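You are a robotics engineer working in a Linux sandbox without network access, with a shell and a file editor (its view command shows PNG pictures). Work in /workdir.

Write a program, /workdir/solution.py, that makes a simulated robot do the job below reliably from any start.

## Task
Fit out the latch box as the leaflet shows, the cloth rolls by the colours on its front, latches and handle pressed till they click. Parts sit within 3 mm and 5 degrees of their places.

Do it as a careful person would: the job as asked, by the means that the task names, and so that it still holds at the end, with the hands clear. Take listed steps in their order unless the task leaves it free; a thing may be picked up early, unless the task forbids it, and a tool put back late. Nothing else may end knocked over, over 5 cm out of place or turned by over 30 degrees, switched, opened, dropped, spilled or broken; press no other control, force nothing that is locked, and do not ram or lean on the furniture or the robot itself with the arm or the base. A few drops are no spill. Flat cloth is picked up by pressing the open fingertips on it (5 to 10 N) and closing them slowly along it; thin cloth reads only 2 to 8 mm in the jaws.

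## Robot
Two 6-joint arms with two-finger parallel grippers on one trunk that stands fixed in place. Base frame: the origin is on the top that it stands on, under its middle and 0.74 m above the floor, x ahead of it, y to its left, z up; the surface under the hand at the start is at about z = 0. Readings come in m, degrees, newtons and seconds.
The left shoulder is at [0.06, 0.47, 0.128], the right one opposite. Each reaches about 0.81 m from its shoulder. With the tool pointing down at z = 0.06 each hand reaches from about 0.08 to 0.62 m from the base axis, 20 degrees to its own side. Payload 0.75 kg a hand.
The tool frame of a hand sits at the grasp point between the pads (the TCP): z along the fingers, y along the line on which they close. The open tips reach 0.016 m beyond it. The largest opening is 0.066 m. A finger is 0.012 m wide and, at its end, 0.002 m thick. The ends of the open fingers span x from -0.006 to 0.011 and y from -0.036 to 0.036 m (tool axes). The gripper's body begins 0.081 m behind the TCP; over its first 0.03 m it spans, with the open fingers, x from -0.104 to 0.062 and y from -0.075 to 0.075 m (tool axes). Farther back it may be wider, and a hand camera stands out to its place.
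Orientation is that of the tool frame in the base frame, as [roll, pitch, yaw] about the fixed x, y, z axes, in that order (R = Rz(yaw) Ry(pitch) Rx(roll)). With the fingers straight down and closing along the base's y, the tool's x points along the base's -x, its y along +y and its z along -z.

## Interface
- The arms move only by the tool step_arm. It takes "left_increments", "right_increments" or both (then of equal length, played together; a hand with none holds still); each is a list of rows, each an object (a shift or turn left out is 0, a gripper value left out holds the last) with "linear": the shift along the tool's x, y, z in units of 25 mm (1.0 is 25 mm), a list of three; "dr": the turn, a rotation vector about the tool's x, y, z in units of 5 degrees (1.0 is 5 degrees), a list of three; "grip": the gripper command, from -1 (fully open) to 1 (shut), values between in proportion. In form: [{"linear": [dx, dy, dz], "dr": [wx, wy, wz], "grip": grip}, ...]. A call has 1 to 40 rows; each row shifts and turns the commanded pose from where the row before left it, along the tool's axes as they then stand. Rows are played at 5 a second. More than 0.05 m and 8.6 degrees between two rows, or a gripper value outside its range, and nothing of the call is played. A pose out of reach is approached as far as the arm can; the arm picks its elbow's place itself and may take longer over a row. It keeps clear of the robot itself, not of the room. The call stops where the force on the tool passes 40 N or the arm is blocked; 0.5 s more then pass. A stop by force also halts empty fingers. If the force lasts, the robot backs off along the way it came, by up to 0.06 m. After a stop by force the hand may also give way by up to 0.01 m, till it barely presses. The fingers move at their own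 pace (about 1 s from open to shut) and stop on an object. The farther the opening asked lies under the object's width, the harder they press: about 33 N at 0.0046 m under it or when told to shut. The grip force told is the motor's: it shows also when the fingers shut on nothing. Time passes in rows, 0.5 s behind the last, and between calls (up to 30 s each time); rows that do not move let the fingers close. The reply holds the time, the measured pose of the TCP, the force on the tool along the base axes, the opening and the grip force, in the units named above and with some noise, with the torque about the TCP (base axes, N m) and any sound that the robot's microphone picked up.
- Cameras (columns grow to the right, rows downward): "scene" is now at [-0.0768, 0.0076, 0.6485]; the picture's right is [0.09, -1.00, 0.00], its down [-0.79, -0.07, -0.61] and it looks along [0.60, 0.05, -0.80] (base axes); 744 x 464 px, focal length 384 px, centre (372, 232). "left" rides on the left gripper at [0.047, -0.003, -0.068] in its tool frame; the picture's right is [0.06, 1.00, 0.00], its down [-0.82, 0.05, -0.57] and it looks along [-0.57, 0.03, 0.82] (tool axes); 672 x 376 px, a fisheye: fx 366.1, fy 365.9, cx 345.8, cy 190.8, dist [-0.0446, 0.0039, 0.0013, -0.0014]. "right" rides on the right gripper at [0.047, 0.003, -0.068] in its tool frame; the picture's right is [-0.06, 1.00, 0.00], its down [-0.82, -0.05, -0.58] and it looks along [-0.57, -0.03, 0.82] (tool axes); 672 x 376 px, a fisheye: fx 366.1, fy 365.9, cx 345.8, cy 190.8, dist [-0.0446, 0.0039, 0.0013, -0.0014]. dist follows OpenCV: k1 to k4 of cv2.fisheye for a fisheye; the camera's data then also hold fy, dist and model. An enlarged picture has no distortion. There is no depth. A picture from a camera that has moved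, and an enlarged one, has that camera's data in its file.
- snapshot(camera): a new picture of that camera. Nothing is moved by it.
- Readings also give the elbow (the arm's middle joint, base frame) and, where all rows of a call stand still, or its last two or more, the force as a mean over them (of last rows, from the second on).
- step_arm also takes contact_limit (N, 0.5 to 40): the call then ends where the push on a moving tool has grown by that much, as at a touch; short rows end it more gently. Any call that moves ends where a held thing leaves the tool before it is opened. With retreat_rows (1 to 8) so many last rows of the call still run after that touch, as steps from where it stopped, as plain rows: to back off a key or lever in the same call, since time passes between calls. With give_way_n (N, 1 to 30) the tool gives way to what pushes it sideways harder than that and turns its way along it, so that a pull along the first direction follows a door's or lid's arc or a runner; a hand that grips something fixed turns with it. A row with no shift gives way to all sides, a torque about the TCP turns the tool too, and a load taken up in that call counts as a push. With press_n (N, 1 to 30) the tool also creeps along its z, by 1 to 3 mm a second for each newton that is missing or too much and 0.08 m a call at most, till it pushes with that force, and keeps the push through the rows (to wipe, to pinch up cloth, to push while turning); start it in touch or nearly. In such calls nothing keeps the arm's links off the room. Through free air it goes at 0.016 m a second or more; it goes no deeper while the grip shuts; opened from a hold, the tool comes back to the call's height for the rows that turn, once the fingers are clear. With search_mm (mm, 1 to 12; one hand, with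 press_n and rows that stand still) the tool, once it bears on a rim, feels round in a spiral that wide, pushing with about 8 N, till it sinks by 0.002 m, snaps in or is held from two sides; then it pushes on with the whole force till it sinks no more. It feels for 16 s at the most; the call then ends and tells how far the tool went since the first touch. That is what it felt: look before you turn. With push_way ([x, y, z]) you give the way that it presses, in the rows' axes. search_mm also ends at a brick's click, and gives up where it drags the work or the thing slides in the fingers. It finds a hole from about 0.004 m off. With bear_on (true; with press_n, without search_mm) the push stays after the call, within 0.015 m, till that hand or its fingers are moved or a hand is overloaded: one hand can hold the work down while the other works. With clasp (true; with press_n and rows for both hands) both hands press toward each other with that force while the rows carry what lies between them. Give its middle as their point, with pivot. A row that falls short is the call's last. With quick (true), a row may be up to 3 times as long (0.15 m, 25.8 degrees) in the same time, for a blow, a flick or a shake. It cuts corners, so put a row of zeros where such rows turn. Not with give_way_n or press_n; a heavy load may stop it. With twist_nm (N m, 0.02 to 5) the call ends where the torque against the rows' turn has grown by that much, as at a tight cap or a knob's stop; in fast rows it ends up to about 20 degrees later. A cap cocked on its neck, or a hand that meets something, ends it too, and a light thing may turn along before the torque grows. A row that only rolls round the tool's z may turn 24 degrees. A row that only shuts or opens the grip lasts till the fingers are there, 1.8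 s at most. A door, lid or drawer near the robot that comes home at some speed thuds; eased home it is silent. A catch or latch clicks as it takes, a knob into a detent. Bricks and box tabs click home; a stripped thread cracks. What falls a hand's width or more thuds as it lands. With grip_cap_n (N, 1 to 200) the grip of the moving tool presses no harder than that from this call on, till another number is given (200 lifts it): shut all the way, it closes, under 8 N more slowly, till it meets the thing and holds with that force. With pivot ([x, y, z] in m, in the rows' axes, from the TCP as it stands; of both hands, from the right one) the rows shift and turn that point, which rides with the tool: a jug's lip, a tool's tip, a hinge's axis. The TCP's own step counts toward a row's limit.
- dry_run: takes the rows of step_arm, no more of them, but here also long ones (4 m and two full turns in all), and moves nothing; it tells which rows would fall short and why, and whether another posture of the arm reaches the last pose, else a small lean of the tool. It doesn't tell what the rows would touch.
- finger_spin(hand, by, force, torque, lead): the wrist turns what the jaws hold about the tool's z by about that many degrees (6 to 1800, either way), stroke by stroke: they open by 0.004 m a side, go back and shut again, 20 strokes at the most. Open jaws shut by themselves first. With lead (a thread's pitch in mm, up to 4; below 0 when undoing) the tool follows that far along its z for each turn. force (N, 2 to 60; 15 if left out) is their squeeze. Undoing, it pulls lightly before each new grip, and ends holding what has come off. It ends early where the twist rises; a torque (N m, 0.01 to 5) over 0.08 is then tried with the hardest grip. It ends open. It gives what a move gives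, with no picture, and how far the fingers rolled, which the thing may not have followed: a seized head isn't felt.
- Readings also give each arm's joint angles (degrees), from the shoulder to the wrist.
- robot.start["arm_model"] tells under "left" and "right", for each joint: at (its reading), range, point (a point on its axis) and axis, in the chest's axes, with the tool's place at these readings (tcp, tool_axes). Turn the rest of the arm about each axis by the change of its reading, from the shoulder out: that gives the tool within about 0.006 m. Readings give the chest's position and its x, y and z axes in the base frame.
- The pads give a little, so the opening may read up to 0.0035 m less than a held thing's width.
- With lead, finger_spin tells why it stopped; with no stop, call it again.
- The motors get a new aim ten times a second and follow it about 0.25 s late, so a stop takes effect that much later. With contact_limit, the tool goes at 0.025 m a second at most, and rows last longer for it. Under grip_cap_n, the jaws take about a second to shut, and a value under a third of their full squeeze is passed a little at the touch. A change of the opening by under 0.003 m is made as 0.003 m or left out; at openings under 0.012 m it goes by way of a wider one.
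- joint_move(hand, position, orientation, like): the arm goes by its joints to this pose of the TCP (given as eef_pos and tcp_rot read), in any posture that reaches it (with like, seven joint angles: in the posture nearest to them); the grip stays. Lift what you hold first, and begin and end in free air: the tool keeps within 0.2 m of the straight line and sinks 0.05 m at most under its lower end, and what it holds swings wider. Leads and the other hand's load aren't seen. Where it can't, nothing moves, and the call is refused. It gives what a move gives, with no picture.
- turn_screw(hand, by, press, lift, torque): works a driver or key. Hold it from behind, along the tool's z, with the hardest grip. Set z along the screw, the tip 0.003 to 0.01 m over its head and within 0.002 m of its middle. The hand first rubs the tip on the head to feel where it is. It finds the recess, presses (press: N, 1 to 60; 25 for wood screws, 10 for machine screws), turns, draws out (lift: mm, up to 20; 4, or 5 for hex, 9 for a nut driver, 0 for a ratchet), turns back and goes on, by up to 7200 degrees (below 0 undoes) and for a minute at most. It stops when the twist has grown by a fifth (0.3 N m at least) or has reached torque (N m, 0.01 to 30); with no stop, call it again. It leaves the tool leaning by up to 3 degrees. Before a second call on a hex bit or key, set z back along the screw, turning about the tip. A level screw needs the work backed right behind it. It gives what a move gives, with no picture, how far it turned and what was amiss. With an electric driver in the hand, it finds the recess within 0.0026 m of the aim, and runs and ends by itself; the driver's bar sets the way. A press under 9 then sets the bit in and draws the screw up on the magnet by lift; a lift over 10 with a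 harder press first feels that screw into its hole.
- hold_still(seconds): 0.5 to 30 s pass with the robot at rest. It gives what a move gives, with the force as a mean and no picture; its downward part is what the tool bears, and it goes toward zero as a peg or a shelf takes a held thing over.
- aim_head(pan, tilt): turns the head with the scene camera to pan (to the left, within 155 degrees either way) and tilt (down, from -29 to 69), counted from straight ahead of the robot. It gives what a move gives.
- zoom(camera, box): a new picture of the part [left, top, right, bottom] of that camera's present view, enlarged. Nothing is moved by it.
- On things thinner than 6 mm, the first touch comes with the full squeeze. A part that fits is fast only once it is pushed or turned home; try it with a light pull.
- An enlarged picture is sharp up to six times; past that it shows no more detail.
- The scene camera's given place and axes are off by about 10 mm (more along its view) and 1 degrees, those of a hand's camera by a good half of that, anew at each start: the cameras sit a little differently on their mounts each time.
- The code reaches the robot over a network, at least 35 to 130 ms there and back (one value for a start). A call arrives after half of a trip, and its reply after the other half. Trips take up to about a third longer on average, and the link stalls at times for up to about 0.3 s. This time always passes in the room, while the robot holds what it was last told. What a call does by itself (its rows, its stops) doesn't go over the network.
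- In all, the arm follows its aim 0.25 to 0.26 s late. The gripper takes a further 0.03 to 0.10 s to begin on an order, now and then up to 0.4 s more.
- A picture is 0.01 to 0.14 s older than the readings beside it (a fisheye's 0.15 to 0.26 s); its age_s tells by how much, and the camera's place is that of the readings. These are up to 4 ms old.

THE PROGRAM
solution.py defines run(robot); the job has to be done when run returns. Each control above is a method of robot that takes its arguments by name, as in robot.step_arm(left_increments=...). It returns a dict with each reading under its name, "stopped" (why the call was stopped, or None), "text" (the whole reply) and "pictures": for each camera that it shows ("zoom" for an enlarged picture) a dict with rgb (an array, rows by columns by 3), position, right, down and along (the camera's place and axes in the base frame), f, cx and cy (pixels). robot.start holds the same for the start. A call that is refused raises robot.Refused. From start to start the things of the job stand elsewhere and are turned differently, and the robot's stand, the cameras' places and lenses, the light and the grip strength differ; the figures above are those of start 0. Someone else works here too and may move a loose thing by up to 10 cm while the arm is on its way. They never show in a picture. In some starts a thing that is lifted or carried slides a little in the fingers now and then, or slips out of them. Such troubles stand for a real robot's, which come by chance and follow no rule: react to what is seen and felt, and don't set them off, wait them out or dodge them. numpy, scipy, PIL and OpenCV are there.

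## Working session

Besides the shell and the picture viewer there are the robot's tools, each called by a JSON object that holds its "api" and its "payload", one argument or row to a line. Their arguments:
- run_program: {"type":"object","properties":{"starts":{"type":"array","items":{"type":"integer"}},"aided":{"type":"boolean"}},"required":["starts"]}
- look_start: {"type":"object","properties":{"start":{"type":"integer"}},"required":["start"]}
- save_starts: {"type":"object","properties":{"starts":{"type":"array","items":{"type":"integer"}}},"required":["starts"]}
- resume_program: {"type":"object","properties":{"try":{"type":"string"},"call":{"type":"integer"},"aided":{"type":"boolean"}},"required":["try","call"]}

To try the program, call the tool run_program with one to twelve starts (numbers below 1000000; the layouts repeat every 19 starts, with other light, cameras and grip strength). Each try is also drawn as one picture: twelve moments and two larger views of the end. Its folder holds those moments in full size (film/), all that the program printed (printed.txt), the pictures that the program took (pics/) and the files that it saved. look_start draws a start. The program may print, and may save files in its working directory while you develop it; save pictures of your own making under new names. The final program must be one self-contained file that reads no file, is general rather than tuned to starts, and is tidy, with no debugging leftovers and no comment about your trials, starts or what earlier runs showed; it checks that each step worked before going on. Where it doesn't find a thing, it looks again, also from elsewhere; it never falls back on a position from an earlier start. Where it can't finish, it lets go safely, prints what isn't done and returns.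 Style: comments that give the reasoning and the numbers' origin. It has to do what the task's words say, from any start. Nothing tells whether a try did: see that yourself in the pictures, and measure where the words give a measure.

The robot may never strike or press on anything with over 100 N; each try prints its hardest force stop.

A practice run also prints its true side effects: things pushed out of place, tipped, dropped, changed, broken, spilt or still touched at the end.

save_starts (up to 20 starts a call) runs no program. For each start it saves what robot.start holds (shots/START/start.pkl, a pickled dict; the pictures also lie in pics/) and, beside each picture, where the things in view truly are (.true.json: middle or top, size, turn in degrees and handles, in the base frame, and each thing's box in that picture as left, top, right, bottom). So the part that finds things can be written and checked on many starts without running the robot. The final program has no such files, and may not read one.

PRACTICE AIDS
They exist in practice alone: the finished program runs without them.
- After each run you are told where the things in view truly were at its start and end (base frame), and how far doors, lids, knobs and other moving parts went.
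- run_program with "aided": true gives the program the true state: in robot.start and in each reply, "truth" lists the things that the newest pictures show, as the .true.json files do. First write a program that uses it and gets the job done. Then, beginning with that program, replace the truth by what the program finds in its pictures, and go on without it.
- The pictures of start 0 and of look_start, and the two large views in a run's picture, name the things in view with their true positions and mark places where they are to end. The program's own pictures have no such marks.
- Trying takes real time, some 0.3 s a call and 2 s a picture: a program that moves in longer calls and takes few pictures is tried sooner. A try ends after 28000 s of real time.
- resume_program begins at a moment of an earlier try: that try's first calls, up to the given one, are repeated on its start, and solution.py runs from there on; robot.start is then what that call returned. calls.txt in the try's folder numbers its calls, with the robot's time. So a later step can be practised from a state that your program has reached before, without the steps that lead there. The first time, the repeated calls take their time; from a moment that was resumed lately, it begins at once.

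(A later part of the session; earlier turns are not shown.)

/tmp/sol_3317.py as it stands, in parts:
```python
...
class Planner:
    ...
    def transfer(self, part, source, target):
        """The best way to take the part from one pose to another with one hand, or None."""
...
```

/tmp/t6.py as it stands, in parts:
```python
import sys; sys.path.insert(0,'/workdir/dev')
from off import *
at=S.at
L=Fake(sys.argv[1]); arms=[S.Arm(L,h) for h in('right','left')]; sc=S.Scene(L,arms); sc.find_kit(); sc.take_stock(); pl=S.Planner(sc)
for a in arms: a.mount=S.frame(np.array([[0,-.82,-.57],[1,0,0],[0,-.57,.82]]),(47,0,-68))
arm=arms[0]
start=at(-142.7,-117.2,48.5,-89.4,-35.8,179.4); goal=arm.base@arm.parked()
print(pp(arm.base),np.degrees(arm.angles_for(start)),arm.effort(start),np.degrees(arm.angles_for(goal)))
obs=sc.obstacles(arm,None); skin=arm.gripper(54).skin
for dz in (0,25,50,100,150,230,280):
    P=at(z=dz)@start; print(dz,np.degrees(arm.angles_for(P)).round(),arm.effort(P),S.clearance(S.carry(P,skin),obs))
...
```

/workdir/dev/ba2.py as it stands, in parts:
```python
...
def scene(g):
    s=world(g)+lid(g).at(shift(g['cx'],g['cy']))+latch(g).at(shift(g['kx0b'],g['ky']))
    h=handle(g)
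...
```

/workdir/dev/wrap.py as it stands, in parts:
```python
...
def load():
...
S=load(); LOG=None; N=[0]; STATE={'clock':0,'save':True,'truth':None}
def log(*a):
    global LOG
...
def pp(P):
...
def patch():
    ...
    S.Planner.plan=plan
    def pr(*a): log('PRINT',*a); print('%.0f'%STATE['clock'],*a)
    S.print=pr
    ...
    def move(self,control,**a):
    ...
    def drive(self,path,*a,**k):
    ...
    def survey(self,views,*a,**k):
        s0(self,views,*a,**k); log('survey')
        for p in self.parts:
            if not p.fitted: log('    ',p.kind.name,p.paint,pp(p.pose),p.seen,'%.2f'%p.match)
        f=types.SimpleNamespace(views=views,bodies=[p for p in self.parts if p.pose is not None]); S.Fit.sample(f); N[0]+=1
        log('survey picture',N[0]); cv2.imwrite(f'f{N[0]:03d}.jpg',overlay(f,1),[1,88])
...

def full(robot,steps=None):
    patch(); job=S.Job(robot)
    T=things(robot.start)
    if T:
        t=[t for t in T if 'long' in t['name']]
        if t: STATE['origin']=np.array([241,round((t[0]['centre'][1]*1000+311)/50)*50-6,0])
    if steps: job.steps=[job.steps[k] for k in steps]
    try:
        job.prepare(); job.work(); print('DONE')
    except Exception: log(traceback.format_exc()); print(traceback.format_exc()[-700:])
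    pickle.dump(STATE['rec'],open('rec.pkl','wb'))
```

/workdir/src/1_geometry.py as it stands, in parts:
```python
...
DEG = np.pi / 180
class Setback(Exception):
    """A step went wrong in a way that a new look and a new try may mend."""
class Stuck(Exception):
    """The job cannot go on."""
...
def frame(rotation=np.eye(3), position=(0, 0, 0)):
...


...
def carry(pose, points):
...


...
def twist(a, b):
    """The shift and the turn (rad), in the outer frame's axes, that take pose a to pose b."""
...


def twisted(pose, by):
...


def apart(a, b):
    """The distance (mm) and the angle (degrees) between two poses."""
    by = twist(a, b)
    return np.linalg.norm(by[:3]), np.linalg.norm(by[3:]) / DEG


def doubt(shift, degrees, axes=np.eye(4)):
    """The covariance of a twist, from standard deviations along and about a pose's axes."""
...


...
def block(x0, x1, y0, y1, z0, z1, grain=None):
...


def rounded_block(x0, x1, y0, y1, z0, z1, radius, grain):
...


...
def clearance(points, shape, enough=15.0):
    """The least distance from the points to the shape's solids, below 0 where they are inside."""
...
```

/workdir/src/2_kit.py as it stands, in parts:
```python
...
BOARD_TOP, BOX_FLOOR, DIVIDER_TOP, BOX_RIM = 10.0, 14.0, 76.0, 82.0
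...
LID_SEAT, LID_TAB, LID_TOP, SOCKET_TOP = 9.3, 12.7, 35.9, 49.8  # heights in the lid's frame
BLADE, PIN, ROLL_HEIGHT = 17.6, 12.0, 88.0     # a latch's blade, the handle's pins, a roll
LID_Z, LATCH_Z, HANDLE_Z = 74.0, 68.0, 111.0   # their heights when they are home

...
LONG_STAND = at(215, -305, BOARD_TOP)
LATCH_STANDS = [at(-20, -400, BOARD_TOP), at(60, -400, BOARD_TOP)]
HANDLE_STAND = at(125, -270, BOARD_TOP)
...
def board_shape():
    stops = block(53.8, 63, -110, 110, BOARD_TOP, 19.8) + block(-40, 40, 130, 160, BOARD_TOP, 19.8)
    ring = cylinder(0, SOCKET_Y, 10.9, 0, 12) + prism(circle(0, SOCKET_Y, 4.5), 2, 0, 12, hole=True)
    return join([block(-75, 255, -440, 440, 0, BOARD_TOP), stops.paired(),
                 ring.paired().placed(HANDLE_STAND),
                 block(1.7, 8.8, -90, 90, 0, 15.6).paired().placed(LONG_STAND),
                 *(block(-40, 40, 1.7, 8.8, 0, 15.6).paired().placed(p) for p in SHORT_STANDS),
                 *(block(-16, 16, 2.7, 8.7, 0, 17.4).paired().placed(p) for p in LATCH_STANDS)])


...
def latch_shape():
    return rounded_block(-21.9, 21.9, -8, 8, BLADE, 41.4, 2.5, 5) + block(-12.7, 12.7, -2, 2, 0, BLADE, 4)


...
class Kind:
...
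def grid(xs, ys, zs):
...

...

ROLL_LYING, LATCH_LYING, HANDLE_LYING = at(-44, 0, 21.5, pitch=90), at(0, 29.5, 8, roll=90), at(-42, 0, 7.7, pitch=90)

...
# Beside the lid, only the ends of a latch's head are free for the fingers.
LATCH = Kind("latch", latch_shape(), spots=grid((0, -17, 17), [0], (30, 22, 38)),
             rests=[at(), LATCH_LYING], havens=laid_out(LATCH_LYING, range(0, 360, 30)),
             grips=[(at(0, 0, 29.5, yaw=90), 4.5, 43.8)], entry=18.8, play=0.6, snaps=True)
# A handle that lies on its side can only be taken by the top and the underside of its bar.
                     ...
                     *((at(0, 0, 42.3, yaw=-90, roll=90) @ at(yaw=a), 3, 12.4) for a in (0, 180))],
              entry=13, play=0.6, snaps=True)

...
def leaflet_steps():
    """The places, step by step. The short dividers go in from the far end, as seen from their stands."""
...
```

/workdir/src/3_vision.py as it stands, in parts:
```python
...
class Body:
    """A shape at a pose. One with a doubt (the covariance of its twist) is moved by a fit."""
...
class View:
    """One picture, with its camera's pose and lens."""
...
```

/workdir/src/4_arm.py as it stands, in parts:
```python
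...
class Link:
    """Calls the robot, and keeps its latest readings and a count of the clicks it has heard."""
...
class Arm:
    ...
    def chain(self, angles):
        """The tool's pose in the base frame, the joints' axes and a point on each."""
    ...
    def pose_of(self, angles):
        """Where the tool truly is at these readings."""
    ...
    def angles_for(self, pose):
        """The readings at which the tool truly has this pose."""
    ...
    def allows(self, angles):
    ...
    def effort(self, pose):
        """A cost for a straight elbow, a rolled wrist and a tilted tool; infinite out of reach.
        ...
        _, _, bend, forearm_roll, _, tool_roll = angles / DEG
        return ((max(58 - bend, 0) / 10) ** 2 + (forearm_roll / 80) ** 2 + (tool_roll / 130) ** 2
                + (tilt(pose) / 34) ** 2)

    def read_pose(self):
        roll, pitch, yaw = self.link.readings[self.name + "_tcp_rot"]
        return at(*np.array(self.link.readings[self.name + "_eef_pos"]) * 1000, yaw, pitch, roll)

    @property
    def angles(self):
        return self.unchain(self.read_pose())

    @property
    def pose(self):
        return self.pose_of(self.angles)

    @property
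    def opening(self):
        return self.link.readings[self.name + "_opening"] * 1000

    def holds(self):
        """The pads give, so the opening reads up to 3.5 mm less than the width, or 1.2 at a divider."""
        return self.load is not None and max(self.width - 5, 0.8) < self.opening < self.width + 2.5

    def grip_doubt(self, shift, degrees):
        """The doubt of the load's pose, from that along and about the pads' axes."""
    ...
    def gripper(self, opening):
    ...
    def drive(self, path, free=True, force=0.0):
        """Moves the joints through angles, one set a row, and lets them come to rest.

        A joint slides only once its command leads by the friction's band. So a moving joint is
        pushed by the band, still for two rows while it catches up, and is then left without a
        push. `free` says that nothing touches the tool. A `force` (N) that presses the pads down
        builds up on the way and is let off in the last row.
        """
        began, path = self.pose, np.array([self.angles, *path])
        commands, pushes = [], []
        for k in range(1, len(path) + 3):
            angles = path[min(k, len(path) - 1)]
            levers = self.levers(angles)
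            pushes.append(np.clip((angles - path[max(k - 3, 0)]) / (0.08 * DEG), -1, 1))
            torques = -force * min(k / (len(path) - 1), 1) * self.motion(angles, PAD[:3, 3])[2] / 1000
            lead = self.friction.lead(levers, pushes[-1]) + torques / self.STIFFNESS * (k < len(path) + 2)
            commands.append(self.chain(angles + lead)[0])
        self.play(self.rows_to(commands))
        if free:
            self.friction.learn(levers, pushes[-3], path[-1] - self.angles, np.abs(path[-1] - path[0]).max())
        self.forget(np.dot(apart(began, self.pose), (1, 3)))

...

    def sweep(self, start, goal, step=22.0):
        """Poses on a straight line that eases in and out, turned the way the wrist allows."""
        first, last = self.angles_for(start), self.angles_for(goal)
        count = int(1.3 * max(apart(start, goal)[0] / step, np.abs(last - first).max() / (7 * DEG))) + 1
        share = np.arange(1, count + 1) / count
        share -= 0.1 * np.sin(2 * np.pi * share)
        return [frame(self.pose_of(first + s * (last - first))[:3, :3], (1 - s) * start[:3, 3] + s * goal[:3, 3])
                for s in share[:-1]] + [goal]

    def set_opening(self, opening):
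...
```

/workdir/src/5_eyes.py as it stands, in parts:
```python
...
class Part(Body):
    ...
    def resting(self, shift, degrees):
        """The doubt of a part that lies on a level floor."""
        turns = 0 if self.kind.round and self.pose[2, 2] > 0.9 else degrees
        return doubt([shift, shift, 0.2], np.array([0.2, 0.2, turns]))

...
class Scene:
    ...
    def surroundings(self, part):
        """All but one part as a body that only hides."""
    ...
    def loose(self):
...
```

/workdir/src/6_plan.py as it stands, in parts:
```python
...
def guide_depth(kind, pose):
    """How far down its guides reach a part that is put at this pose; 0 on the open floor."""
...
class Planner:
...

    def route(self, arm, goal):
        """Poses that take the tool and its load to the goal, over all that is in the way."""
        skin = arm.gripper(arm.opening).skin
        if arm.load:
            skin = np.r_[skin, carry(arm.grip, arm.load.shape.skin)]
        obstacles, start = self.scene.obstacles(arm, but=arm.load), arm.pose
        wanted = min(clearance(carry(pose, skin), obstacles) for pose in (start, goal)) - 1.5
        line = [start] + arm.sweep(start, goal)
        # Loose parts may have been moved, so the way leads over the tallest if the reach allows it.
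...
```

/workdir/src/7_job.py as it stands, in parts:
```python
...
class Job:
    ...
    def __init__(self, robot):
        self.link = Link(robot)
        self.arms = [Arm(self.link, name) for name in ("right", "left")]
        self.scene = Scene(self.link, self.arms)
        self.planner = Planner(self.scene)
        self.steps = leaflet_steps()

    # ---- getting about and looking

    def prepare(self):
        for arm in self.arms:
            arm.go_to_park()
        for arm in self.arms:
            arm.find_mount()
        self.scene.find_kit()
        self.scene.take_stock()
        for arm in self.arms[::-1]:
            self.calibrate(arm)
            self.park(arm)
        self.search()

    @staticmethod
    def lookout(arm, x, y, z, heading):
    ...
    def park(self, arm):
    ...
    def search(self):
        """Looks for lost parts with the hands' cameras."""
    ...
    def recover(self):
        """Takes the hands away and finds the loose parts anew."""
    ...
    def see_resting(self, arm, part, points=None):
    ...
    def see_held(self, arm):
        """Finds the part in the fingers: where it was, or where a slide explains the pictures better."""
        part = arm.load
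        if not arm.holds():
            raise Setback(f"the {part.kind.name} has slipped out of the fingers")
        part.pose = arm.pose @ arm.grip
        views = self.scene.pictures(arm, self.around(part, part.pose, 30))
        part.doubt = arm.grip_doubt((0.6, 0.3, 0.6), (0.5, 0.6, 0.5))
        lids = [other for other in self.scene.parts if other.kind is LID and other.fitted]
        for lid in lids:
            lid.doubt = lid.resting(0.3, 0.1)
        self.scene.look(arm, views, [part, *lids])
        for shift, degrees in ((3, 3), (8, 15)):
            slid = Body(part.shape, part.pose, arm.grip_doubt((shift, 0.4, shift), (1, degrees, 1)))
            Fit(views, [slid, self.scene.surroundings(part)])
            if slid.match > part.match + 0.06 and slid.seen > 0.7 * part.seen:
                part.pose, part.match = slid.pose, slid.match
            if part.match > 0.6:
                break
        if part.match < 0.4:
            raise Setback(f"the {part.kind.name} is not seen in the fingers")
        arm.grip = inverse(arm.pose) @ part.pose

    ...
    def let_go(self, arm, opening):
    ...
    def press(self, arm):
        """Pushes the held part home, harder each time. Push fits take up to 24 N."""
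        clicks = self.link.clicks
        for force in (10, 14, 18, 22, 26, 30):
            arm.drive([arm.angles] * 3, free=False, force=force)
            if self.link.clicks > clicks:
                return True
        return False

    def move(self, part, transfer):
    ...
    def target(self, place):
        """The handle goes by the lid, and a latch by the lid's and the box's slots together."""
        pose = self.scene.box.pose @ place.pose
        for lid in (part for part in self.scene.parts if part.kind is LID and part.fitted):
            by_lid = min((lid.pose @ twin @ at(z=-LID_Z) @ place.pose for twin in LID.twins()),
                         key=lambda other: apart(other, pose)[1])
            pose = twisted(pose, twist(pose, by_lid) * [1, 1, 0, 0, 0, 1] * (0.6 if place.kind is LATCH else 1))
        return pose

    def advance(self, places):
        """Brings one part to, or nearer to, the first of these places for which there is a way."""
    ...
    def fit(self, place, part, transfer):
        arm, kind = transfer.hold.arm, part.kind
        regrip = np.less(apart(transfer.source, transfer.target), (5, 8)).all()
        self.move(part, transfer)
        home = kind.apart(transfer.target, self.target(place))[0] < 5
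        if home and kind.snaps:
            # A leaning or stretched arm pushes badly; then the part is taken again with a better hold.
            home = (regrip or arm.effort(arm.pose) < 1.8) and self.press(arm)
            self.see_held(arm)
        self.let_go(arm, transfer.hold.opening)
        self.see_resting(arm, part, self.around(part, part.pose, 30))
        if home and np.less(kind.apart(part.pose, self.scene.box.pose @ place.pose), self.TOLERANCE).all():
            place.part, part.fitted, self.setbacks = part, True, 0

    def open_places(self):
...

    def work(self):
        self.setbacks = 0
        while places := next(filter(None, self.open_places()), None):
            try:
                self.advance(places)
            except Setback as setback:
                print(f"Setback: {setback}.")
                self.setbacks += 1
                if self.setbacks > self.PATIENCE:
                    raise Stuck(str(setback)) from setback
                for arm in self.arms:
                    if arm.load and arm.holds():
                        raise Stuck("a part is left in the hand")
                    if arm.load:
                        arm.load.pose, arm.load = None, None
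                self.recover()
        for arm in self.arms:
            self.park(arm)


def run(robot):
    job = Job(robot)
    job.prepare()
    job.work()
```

View /tmp/m.jpg

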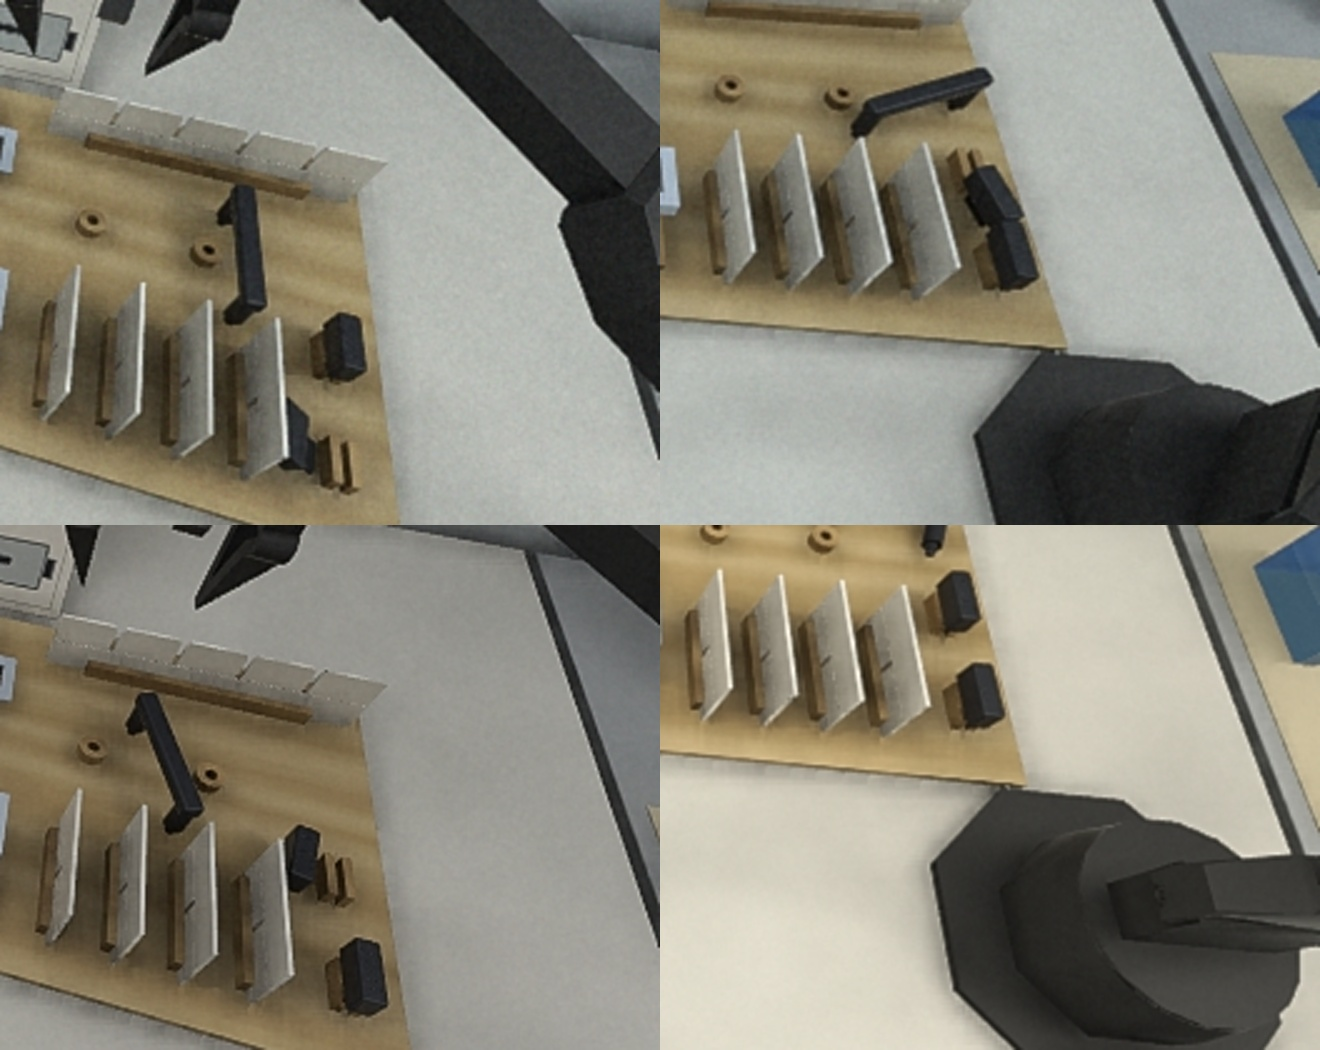

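```bash
cd /workdir && cp -r src /tmp/src_v2 && python - <<'E'
import re
def sub(f,a,b,n=1):
    s=open(f).read(); assert s.count(a)>=1,(f,a); open(f,'w').write(s.replace(a,b) if n==0 else s.replace(a,b,n))
k='src/2_kit.py'
sub(k,"BLADE, PIN, ROLL_HEIGHT = 17.6, 12.0, 88.0 ","BLADE, PIN, ROLL_HEIGHT = 16.2, 12.0, 88.0 ")
sub(k,"LID_Z, LATCH_Z, HANDLE_Z = 74.0, 68.0, 111.0","LID_Z, LATCH_Z, HANDLE_Z = 74.0, 70.5, 111.8")
sub(k,"LATCH_STANDS = [at(-20, -400, BOARD_TOP), at(60, -400, BOARD_TOP)]","LATCH_STANDS = [at(x, -400, BOARD_TOP + 1.4) for x in (-20, 60)]")
sub(k,"block(-16, 16, 2.7, 8.7, 0, 17.4)","block(-16, 16, 2.7, 8.7, -1.4, 16)")
sub(k,"rounded_block(-21.9, 21.9, -8, 8, BLADE, 41.4, 2.5, 5)","rounded_block(-21.9, 21.9, -8, 8, BLADE, 40, 2.2, 5)")
sub(k,"at(0, 29.5, 8, roll=90)","at(0, 28, 8, roll=90)")
sub(k,"spots=grid((0, -17, 17), [0], (30, 22, 38))","spots=grid((0, -17, 17), [0], (28, 21, 36))")
sub(k,"grips=[(at(0, 0, 29.5, yaw=90), 4.5, 43.8)], entry=18.8","grips=[(at(0, 0, 28, yaw=90), 4.5, 43.8)], entry=BLADE")
sub(k,"entry=13, play=0.6","entry=PIN, play=0.6")

g='src/1_geometry.py'
sub(g,'''def apart(a, b):''','''def slid(a, b, share=1.0):
    """Pose a, moved on a level floor by a share of the way to pose b."""
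    return twisted(a, twist(a, b) * [1, 1, 0, 0, 0, 1] * share)


def apart(a, b):''')

e='src/5_eyes.py'
sub(e,"return doubt([shift, shift, 0.2], np.array([0.2, 0.2, turns]))","return doubt([shift, shift, 0], np.array([0, 0, turns]))")

a='src/4_arm.py'
sub(a,'''push. `free` says that nothing touches the tool. A `force` (N) that presses the pads down
        builds up on the way and is let off in the last row.''','''push. `free` says that nothing touches the tool. A `force` (N) that presses the pads down
        builds up on the way and stays till the next move.''')
sub(a,"torques / self.STIFFNESS * (k < len(path) + 2)","torques / self.STIFFNESS")
sub(a,'''    def holds(self):''','''    @property
    def push(self):
        """The force with which the tool presses down, by the motors' torques."""
        return self.link.readings[self.name + "_force"][2]

    def holds(self):''')
sub(a,'''    def sweep(self, start, goal, step=22.0):
        """Poses on a straight line that eases in and out, turned the way the wrist allows."""
        first, last = self.angles_for(start), self.angles_for(goal)
        count = int(1.3 * max(apart(start, goal)[0] / step, np.abs(last - first).max() / (7 * DEG))) + 1
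        share = np.arange(1, count + 1) / count
        share -= 0.1 * np.sin(2 * np.pi * share)
        return [frame(self.pose_of(first + s * (last - first))[:3, :3], (1 - s) * start[:3, 3] + s * goal[:3, 3])
                for s in share[:-1]] + [goal]
''','''    def sweep(self, start, goal, straight=True):
        """Poses from start to goal, eased in and out: as the joints swing, or on a straight line."""
        first, last = self.angles_for(start), self.angles_for(goal)
        count = int(1.3 * max(apart(start, goal)[0] / 22, np.abs(last - first).max() / (7 * DEG))) + 1
        shares = np.arange(1, count) / count
        shares -= 0.1 * np.sin(2 * np.pi * shares)
        poses = [self.pose_of(first + share * (last - first)) for share in shares]
        if straight:
            for pose, share in zip(poses, shares):
                pose[:3, 3] = (1 - share) * start[:3, 3] + share * goal[:3, 3]
        return poses + [goal]
''')

p='src/6_plan.py'
s=open(p).read()
i=s.index('    def route(self')
s=s[:i]+'''    def detours(self, arm, start, goal, cruise):
        """Ways that lead up, across and down, the ones nearest to the cruising height first."""
        low, high = sorted((start[2, 3], goal[2, 3]))
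        heights = [*np.arange(low, high - 10, 30), *(high + np.array([0, 12, 25, 40, 60, 85, 115]))]
        heights.sort(key=lambda z: (z < cruise, abs(z - cruise)))
        line = [start] + arm.sweep(start, goal)
        bearable = max(arm.effort(start), arm.effort(goal), 1) + 4
        # The level part begins and ends over the ends of the way or, to stay in reach, further in.
        for straight, height, shares in grid((True, False), heights, ((0, 1), (0, .7), (.3, 1), (.3, .7))):
            vias = [line[round(share * (len(line) - 1))] for share in shares]
            stops = [start, *(at(z=max(height - via[2, 3], 0)) @ via for via in vias), goal]
            if max(map(arm.effort, stops[1:3])) < bearable:
                legs = zip(stops, stops[1:], (True, straight, True))
                yield [pose for a, b, line_up in legs if b is goal or sum(apart(a, b)) > 1
                       for pose in arm.sweep(a, b, line_up)]

    def route(self, arm, goal):
        """Poses that take the tool and its load to the goal, over all that is in the way."""
        skin = arm.gripper(arm.opening).skin
        if arm.load:
            skin = np.r_[skin, carry(arm.grip, arm.load.shape.skin)]
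        obstacles, ends = self.scene.obstacles(arm, but=arm.load), (arm.pose, goal)
        at_ends = [clearance(carry(pose, skin), obstacles) - 1.5 for pose in ends]
        # Loose parts may have been moved, so the way leads over the tallest if the reach allows it.
        tallest = max((carry(part.pose, part.shape.skin)[:, 2].max() for part in self.scene.loose()
                       if part.pose is not None and part is not arm.load), default=0)
        cruise = tallest + 10 + max(pose[2, 3] - carry(pose, skin)[:, 2].min() for pose in ends)
        best, least_lack = None, 8
        for poses in self.detours(arm, *ends, cruise):
            lack = 0
            for pose in poses:
                # The room asked for is 12 mm, or near an end little more than there is at that end.
                ways = [apart(pose, end)[0] for end in ends]
                asked = min(12, *np.add(at_ends, np.divide(ways, 5)))
                lack = max(lack, asked - clearance(carry(pose, skin), obstacles))
                if lack >= least_lack or lack > max(asked - 2, 0) or min(ways) > 10 and arm.effort(pose) == np.inf:
                    break
            else:
                best, least_lack = poses, lack
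                if lack == 0:
                    break
        if best is None:
            raise Setback("no clear way was found for the hand")
        return best
'''
open(p,'w').write(s)

j='src/7_job.py'
sub(j,'''            slid = Body(part.shape, part.pose, arm.grip_doubt((shift, 0.4, shift), (1, degrees, 1)))
            Fit(views, [slid, self.scene.surroundings(part)])
            if slid.match > part.match + 0.06 and slid.seen > 0.7 * part.seen:
                part.pose, part.match = slid.pose, slid.match
''','''            trial = Body(part.shape, part.pose, arm.grip_doubt((shift, 0.4, shift), (1, degrees, 1)))
            Fit(views, [trial, self.scene.surroundings(part)])
            if trial.match > part.match + 0.08 and trial.seen > 0.7 * part.seen:
                part.pose, part.match = trial.pose, trial.match
''')
sub(j,'''        """Pushes the held part home, harder each time. Push fits take up to 24 N."""
        clicks = self.link.clicks
        for force in (10, 14, 18, 22, 26, 30):
            arm.drive([arm.angles] * 3, free=False, force=force)
            if self.link.clicks > clicks:
                return True
        return False
''','''        """Pushes the held part home, harder each time, and gives whether it clicked.

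        Push fits take up to 24 N, and the joints' friction some 10 N more; at 40 N the robot stops.
        """
        clicks, angles = self.link.clicks, arm.angles
        for force in range(12, 48, 4):
            arm.drive([angles] * 2, free=False, force=force)
            if self.link.clicks > clicks or arm.push > 31:
                break
        arm.drive([arm.angles] * 2, free=False)
        return self.link.clicks > clicks
''')
sub(j,"pose = twisted(pose, twist(pose, by_lid) * [1, 1, 0, 0, 0, 1] * (0.6 if place.kind is LATCH else 1))","pose = slid(pose, by_lid, 0.6 if place.kind is LATCH else 1)")
sub(j,'''        self.let_go(arm, transfer.hold.opening)
        self.see_resting(arm, part, self.around''','''        self.let_go(arm, transfer.hold.opening)
        if not (kind.snaps and guide_depth(kind, transfer.target)):
            part.pose = slid(transfer.target, part.pose)  # it has settled on the floor of its place
        self.see_resting(arm, part, self.around''')
s=open(j).read()
i=s.index('    def work(self)')
s=s[:i]+'''    def work(self):
        upset = False
        while places := next(filter(None, self.open_places()), None):
            try:
                if upset:
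                    self.recover()
                upset = False
                self.advance(places)
            except Setback as setback:
                print(f"Setback: {setback}.")
                upset, self.setbacks = True, self.setbacks + 1
                if self.setbacks > self.PATIENCE:
                    raise Stuck(str(setback)) from setback
                for arm in self.arms:
                    if arm.load and arm.holds():
                        raise Stuck("a part is left in the hand")
                    if arm.load:
                        arm.load.pose, arm.load = None, None
        for arm in self.arms:
            self.park(arm)


def run(robot):
    job = Job(robot)
    job.prepare()
    job.work()
'''
s=s.replace("        self.steps = leaflet_steps()\n","        self.steps = leaflet_steps()\n        self.setbacks = 0\n")
s=s.replace("            self.park(arm)\n        self.search()\n\n    @staticmethod","            self.park(arm)\n\n    @staticmethod")
open(j,'w').write(s)
w='dev/wrap.py'
sub(w,'''def full(robot,steps=None):
    patch(); job=S.Job(robot)''','''def _kind(n): return next(k for k in (S.LONG,S.SHORT,S.ROLL,S.LID,S.LATCH,S.HANDLE) if k.name==n)
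S.Kind.__reduce__=lambda k:(_kind,(k.name,))
S.Link.__getstate__=lambda l:dict(robot=None,clicks=0,readings={k:v for k,v in l.readings.items() if k!='pictures'})
def _vstate(v):
    d=dict(v.__dict__); d['_edge_maps']={}; d['image']=np.clip(v.image,0,255).round().astype(np.uint8); d.pop('pic',None); return d
def _vset(v,d): v.__dict__.update(d); v.image=v.image.astype(np.float32)
S.View.__getstate__=_vstate; S.View.__setstate__=_vset
def dump(tag,*things): pickle.dump(things,open(f'{tag}.pkl','wb'))
def full(robot,steps=None):
    patch(); job=STATE['job']=S.Job(robot)''')
sub(w,'''        s0(self,views,*a,**k); log('survey')
        for p in self.parts:
            if not p.fitted: log(''','''        if STATE.setdefault('surveys',0)<12: STATE['surveys']+=1; dump('survey%03d'%(N[0]+1),STATE['job'],views,*a)
        t=time.process_time(); s0(self,views,*a,**k); log('survey %.1fs'%(time.process_time()-t))
        for p in a[0]:
            if not p.fitted: log(''')
sub(w,"p.seen,'%.2f'%p.match)","p.seen,'%.2f %.2f'%(p.match,p.sureness))")
sub(w,"    def pr(*a): log('PRINT',*a);","    def pr(*a): log('PRINT',*a); dump('setback%04d'%STATE['clock'],STATE['job']);")
E
cat > solution.py <<'E'
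import sys; sys.path.insert(0,'/workdir/dev')
from wrap import *
def run(robot): full(robot,[6,7,8])
E
python /tmp/t5.py 008_start7; cat > /tmp/t6b.py <<'E'
exec(open('/tmp/t6.py').read().split('for dz')[0])
L.readings=dict(L.readings); P=arm.chain(arm.angles_for(start))[0]
L.readings['right_eef_pos']=P[:3,3]/1000; L.readings['right_tcp_rot']=S.Rotation.from_matrix(P[:3,:3]).as_euler('xyz',degrees=True)
t=time.time(); R=pl.route(arm,goal); print(time.time()-t)
for P in R[::4]: print(pp(P))
E
python /tmp/t6b.py 008_start7
```

```text
008_start7 []
   short divider left cost 0.6 (0.0 76.5 14.0 | 0.0 0.0 0.0) tilt 0 0 [-71.  39.  69.   0.  72. -70.] [-69.  30.  83.   0.  67. -68.] 0.7s
   cloth roll left cost 3.4 (25.6 -102.0 14.0 | 0.0 0.0 -75.0) tilt 35 35 [-37.   6. 118. -14.  21.  20.] [-70.  43.  64.  -6.  39.   9.] 2.7s
   latch right cost 6.6 (-145.0 -178.0 8.0 | -90.0 0.0 0.0) tilt 55 35 [ 45.  28. 113. -35.  85. 154.] [86. 41. 86. -2. 88. -3.] 11.3s
   latch left cost 6.4 (0.0 143.1 70.5 | 0.0 0.0 0.0) tilt 35 55 [-86.  51.  66.  -5.  28.   8.] [-41.   6. 130. -88.  39. -59.] 6.8s
   handle right cost 12.7 (0.0 0.0 111.8 | 0.0 0.0 0.0) tilt 12 90 [ 20.  27.  99. -10.  62. -44.] [ 93.  55.  64. -82. 104.  30.] 13.5s
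(-237.2 3.4 0.0 | 0.0 0.0 0.8) [85.66 41.84 77.18 -1.86 96.74 -3.62] 1.1102730290754543 [-22.38 -20.92  98.6    0.   102.32  -0.38]
0.08346414566040039
(-142.7 -117.2 55.7 | 179.4 -35.8 -89.4)
(-142.7 -117.2 131.3 | 179.4 -35.8 -89.4)
(-136.3 -135.9 144.8 | 179.5 -34.2 -94.5)
(-121.3 -179.7 159.4 | 179.8 -30.4 -106.3)
(-95.6 -254.8 184.6 | -179.8 -24.0 -126.6)
(-63.2 -349.5 216.4 | -179.7 -15.8 -152.0)
(-33.1 -437.2 245.8 | -179.7 -8.3 -175.5)
(-12.8 -496.7 265.7 | -179.9 -3.2 168.6)
(-2.1 -528.0 276.2 | -180.0 -0.5 160.3)
```

{"api": "run_program", "payload": {
  "starts": [0,7,4,6],
  "aided": true
}}

```text
start 0: the program ran to its end; ended at 434 s after 248 calls; force stops 0; side effects: none; picture: runs/017_start0/film.png
truly, at the start (base frame, m): long divider middle [0.456, -0.311, 0.041], turned -90.0 degrees; short divider middle [0.241, -0.211, 0.041], turned -90.0 degrees; short divider middle [0.241, -0.256, 0.041], turned -90.0 degrees; short divider middle [0.241, -0.301, 0.041], turned -90.0 degrees; short divider middle [0.241, -0.346, 0.041], turned -90.0 degrees; blue cloth roll middle [0.29, 0.219, 0.054], turned -90.0 degrees; blue cloth roll middle [0.213, 0.389, 0.054], turned -90.0 degrees; pink cloth roll middle [0.444, 0.389, 0.054], turned -90.0 degrees; pink cloth roll middle [0.367, 0.389, 0.054], turned -90.0 degrees; green cloth roll middle [0.213, 0.219, 0.054], turned -90.0 degrees; green cloth roll middle [0.444, 0.304, 0.054], turned -90.0 degrees; yellow cloth roll middle [0.355, 0.31, 0.054], turned 11.0 degrees; yellow cloth roll middle [0.29, 0.389, 0.054], turned -90.0 degrees; purple cloth roll middle [0.444, 0.219, 0.054], turned -90.0 degrees; purple cloth roll middle [0.367, 0.219, 0.054], turned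 -90.0 degrees; clear lid middle [0.416, -0.006, 0.035], turned -90.0 degrees
truly, at the end (base frame, m): long divider middle [0.456, -0.311, 0.041], turned -90.0 degrees; short divider middle [0.241, -0.211, 0.041], turned -90.0 degrees; short divider middle [0.241, -0.256, 0.041], turned -90.0 degrees; short divider middle [0.241, -0.301, 0.041], turned -90.0 degrees; short divider middle [0.241, -0.346, 0.041], turned -90.0 degrees; blue cloth roll middle [0.29, 0.219, 0.054], turned -90.0 degrees; blue cloth roll middle [0.213, 0.389, 0.054], turned -90.0 degrees; pink cloth roll middle [0.444, 0.389, 0.054], turned -90.0 degrees; pink cloth roll middle [0.367, 0.389, 0.054], turned -90.0 degrees; green cloth roll middle [0.213, 0.219, 0.054], turned -90.0 degrees; green cloth roll middle [0.444, 0.304, 0.054], turned -90.0 degrees; yellow cloth roll middle [0.355, 0.31, 0.054], turned 11.0 degrees; yellow cloth roll middle [0.29, 0.389, 0.054], turned -90.0 degrees; purple cloth roll middle [0.444, 0.219, 0.054], turned -90.0 degrees; purple cloth roll middle [0.367, 0.219, 0.054], turned -90.0 degrees; clear lid middle [0.241, -0.007, 0.099], turned -90.0 degrees
288 Trying again: the latch does not go in.
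DONE

start 7: the program ran to its end; ended at 423 s after 245 calls; force stops 1, the hardest at 40 N; side effects: cb handle is still touched; picture: runs/017_start7/film.png
truly, at the start (base frame, m): long divider middle [0.456, -0.311, 0.041], turned -90.0 degrees; short divider middle [0.241, -0.211, 0.041], turned -90.0 degrees; short divider middle [0.241, -0.256, 0.041], turned -90.0 degrees; short divider middle [0.241, -0.301, 0.041], turned -90.0 degrees; short divider middle [0.241, -0.346, 0.041], turned -90.0 degrees; blue cloth roll middle [0.275, 0.221, 0.054], turned 79.0 degrees; blue cloth roll middle [0.191, 0.418, 0.054], turned -82.0 degrees; pink cloth roll middle [0.444, 0.389, 0.054], turned -90.0 degrees; pink cloth roll middle [0.367, 0.389, 0.054], turned -90.0 degrees; green cloth roll middle [0.213, 0.219, 0.054], turned -90.0 degrees; green cloth roll middle [0.444, 0.304, 0.054], turned -90.0 degrees; yellow cloth roll middle [0.367, 0.304, 0.054], turned -90.0 degrees; yellow cloth roll middle [0.29, 0.389, 0.054], turned -90.0 degrees; purple cloth roll middle [0.444, 0.219, 0.054], turned -90.0 degrees; purple cloth roll middle [0.367, 0.219, 0.054], turned -90.0 degrees; clear lid middle [0.416, -0.006, 0.035], turned -90.0 degrees
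truly, at the end (base frame, m): long divider middle [0.456, -0.311, 0.041], turned -90.0 degrees; short divider middle [0.241, -0.211, 0.041], turned -90.0 degrees; short divider middle [0.241, -0.256, 0.041], turned -90.0 degrees; short divider middle [0.241, -0.301, 0.041], turned -90.0 degrees; short divider middle [0.241, -0.346, 0.041], turned -90.0 degrees; blue cloth roll middle [0.275, 0.221, 0.054], turned 79.0 degrees; blue cloth roll middle [0.191, 0.418, 0.054], turned -81.0 degrees; pink cloth roll middle [0.444, 0.389, 0.054], turned -90.0 degrees; pink cloth roll middle [0.367, 0.389, 0.054], turned -90.0 degrees; green cloth roll middle [0.213, 0.219, 0.054], turned -90.0 degrees; green cloth roll middle [0.444, 0.304, 0.054], turned -90.0 degrees; yellow cloth roll middle [0.367, 0.304, 0.054], turned -90.0 degrees; yellow cloth roll middle [0.29, 0.389, 0.054], turned -90.0 degrees; purple cloth roll middle [0.444, 0.219, 0.054], turned -90.0 degrees; purple cloth roll middle [0.367, 0.219, 0.054], turned -90.0 degrees; clear lid middle [0.241, -0.007, 0.099], turned -90.0 degrees
/tmp/sol_4096.py:1310: UserWarning: Gimbal lock detected. Setting third angle to zero since it is not possible to uniquely determine all angles.
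  self.survey(views, self.parts)
/tmp/sol_4096.py:1713: UserWarning: Gimbal lock detected. Setting third angle to zero since it is not possible to uniquely determine all angles.
  if transfer := self.planner.plan(part, target):
/tmp/sol_4096.py:1575: UserWarning: Gimbal lock detected. Setting third angle to zero since it is not possible to uniquely determine all angles.
  self.scene.look(arm, self.scene.pictures(arm, points), [part])
423 Setback: stopped in row 5 (right hand): the force on the tool passed its limit at 40 N (the readings are from after the stop); the commanded pose is now the measured one.
rows_to(commands))
    ~~~~~~~~~^^^^^^^^^^^^^^^^^^^^^^^^
  File "/tmp/sol_4096.py", line 991, in play
    raise Setback(reply["stopped"] or "a pose was out of reach")
sol.Setback: stopped in row 5 (right hand): the force on the tool passed its limit at 40 N (the readings are from after the stop); the commanded pose is now the measured one

During handling of the above exception, another exception occurred:

Traceback (most recent call last):
  File "/workdir/dev/wrap.py", line 136, in full
    job.prepare(); job.work(); print('DONE')
                   ~~~~~~~~^^
  File "/tmp/sol_4096.py", line 1751, in work
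    raise Stuck("a part is left in the hand")
sol.Stuck: a part is left in the hand

start 4: the program ran to its end; ended at 927 s after 301 calls; force stops 1, the hardest at 45 N; side effects: none; picture: runs/017_start4/film.png
truly, at the start (base frame, m): long divider middle [0.456, -0.211, 0.041], turned -90.0 degrees; short divider middle [0.241, -0.111, 0.041], turned -90.0 degrees; short divider middle [0.241, -0.156, 0.041], turned -90.0 degrees; short divider middle [0.241, -0.201, 0.041], turned -90.0 degrees; short divider middle [0.241, -0.246, 0.041], turned -90.0 degrees; blue cloth roll middle [0.29, 0.319, 0.054], turned -90.0 degrees; blue cloth roll middle [0.213, 0.489, 0.054], turned -90.0 degrees; pink cloth roll middle [0.444, 0.489, 0.054], turned -90.0 degrees; pink cloth roll middle [0.367, 0.489, 0.054], turned -90.0 degrees; green cloth roll middle [0.213, 0.319, 0.054], turned -90.0 degrees; green cloth roll middle [0.419, 0.434, 0.054], turned -143.0 degrees; yellow cloth roll middle [0.338, 0.438, 0.054], turned 53.0 degrees; yellow cloth roll middle [0.29, 0.489, 0.054], turned -90.0 degrees; purple cloth roll middle [0.444, 0.319, 0.054], turned -90.0 degrees; purple cloth roll middle [0.367, 0.319, 0.054], turned -90.0 degrees; clear lid middle [0.416, 0.094, 0.035], turned -90.0 degrees
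truly, at the end (base frame, m): long divider middle [0.456, -0.211, 0.041], turned -90.0 degrees; short divider middle [0.241, -0.113, 0.041], turned -90.0 degrees; short divider middle [0.241, -0.156, 0.041], turned -90.0 degrees; short divider middle [0.241, -0.201, 0.041], turned -90.0 degrees; short divider middle [0.241, -0.246, 0.041], turned -90.0 degrees; blue cloth roll middle [0.29, 0.319, 0.054], turned -90.0 degrees; blue cloth roll middle [0.213, 0.489, 0.054], turned -90.0 degrees; pink cloth roll middle [0.444, 0.489, 0.054], turned -90.0 degrees; pink cloth roll middle [0.367, 0.489, 0.054], turned -90.0 degrees; green cloth roll middle [0.213, 0.319, 0.054], turned -90.0 degrees; green cloth roll middle [0.419, 0.434, 0.054], turned -143.0 degrees; yellow cloth roll middle [0.338, 0.438, 0.054], turned 53.0 degrees; yellow cloth roll middle [0.29, 0.489, 0.054], turned -90.0 degrees; purple cloth roll middle [0.444, 0.319, 0.054], turned -90.0 degrees; purple cloth roll middle [0.367, 0.319, 0.054], turned -90.0 degrees; clear lid middle [0.241, 0.094, 0.099], turned -90.0 degrees
166 Trying again: no clear way was found for the hand.
169 Trying again: no clear way was found for the hand.
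219 Setback: the latch is not where it was.
368 Setback: no part for the left latch is found or within reach.
451 Setback: no part for the left latch is found or within reach.
667 Setback: no part for the left latch is found or within reach.
761 Setback: no part for the left latch is found or within reach.
807 Setback: no clear way was found for the hand.
856 Setback: stopped in row 5 (right hand): the force on the tool passed its limit at 45 N (the readings are from after the stop); the commanded pose is now the measured one.
927 Setback: the fingers missed the latch.
y", line 1720, in fit
    self.move(part, transfer)
    ~~~~~~~~~^^^^^^^^^^^^^^^^
  File "/tmp/sol_4112.py", line 1684, in move
    self.grasp(part, transfer)
    ~~~~~~~~~~^^^^^^^^^^^^^^^^
  File "/tmp/sol_4112.py", line 1620, in grasp
    raise Setback(f"the fingers missed the {part.kind.name}")
sol.Setback: the fingers missed the latch

The above exception was the direct cause of the following exception:

Traceback (most recent call last):
  File "/workdir/dev/wrap.py", line 136, in full
    job.prepare(); job.work(); print('DONE')
                   ~~~~~~~~^^
  File "/tmp/sol_4112.py", line 1748, in work
    raise Stuck(str(setback)) from setback
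sol.Stuck: the fingers missed the latch

start 6: the program ran to its end; ended at 146 s after 93 calls; force stops 0; side effects: none; picture: runs/017_start6/film.png
truly, at the start (base frame, m): long divider middle [0.456, -0.311, 0.041], turned -90.0 degrees; short divider middle [0.241, -0.211, 0.041], turned -90.0 degrees; short divider middle [0.241, -0.256, 0.041], turned -90.0 degrees; short divider middle [0.241, -0.301, 0.041], turned -90.0 degrees; short divider middle [0.241, -0.346, 0.041], turned -90.0 degrees; blue cloth roll middle [0.273, 0.218, 0.054], turned -15.0 degrees; blue cloth roll middle [0.183, 0.388, 0.054], turned -78.0 degrees; pink cloth roll middle [0.444, 0.389, 0.054], turned -90.0 degrees; pink cloth roll middle [0.367, 0.389, 0.054], turned -90.0 degrees; green cloth roll middle [0.213, 0.219, 0.054], turned -90.0 degrees; green cloth roll middle [0.444, 0.304, 0.054], turned -90.0 degrees; yellow cloth roll middle [0.367, 0.304, 0.054], turned -90.0 degrees; yellow cloth roll middle [0.29, 0.389, 0.054], turned -90.0 degrees; purple cloth roll middle [0.444, 0.219, 0.054], turned -90.0 degrees; purple cloth roll middle [0.367, 0.219, 0.054], turned -90.0 degrees; clear lid middle [0.416, -0.006, 0.035], turned -90.0 degrees
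truly, at the end (base frame, m): long divider middle [0.456, -0.311, 0.041], turned -90.0 degrees; short divider middle [0.241, -0.211, 0.041], turned -90.0 degrees; short divider middle [0.241, -0.256, 0.041], turned -90.0 degrees; short divider middle [0.241, -0.301, 0.041], turned -90.0 degrees; short divider middle [0.241, -0.346, 0.041], turned -90.0 degrees; blue cloth roll middle [0.273, 0.218, 0.054], turned -15.0 degrees; blue cloth roll middle [0.183, 0.388, 0.054], turned -78.0 degrees; pink cloth roll middle [0.444, 0.389, 0.054], turned -90.0 degrees; pink cloth roll middle [0.367, 0.389, 0.054], turned -90.0 degrees; green cloth roll middle [0.213, 0.219, 0.054], turned -90.0 degrees; green cloth roll middle [0.444, 0.304, 0.054], turned -90.0 degrees; yellow cloth roll middle [0.367, 0.304, 0.054], turned -90.0 degrees; yellow cloth roll middle [0.29, 0.389, 0.054], turned -90.0 degrees; purple cloth roll middle [0.444, 0.219, 0.054], turned -90.0 degrees; purple cloth roll middle [0.367, 0.219, 0.054], turned -90.0 degrees; clear lid middle [0.241, -0.007, 0.099], turned -90.0 degrees
124 Setback: no part for the right latch is found or within reach.
134 Setback: no part for the right latch is found or within reach.
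134 Setback: no part for the right latch is found or within reach.
134 Setback: no part for the right latch is found or within reach.
134 Setback: no part for the right latch is found or within reach.
134 Setback: no part for the right latch is found or within reach.
134 Setback: no part for the right latch is found or within reach.
back (most recent call last):
  File "/tmp/sol_4088.py", line 1743, in work
    self.advance(places)
    ~~~~~~~~~~~~^^^^^^^^
  File "/tmp/sol_4088.py", line 1715, in advance
    raise Setback(f"no part for {places[0].name} is found or within reach")
sol.Setback: no part for the right latch is found or within reach

The above exception was the direct cause of the following exception:

Traceback (most recent call last):
  File "/workdir/dev/wrap.py", line 136, in full
    job.prepare(); job.work(); print('DONE')
                   ~~~~~~~~^^
  File "/tmp/sol_4088.py", line 1748, in work
    raise Stuck(str(setback)) from setback
sol.Stuck: no part for the right latch is found or within reach
```

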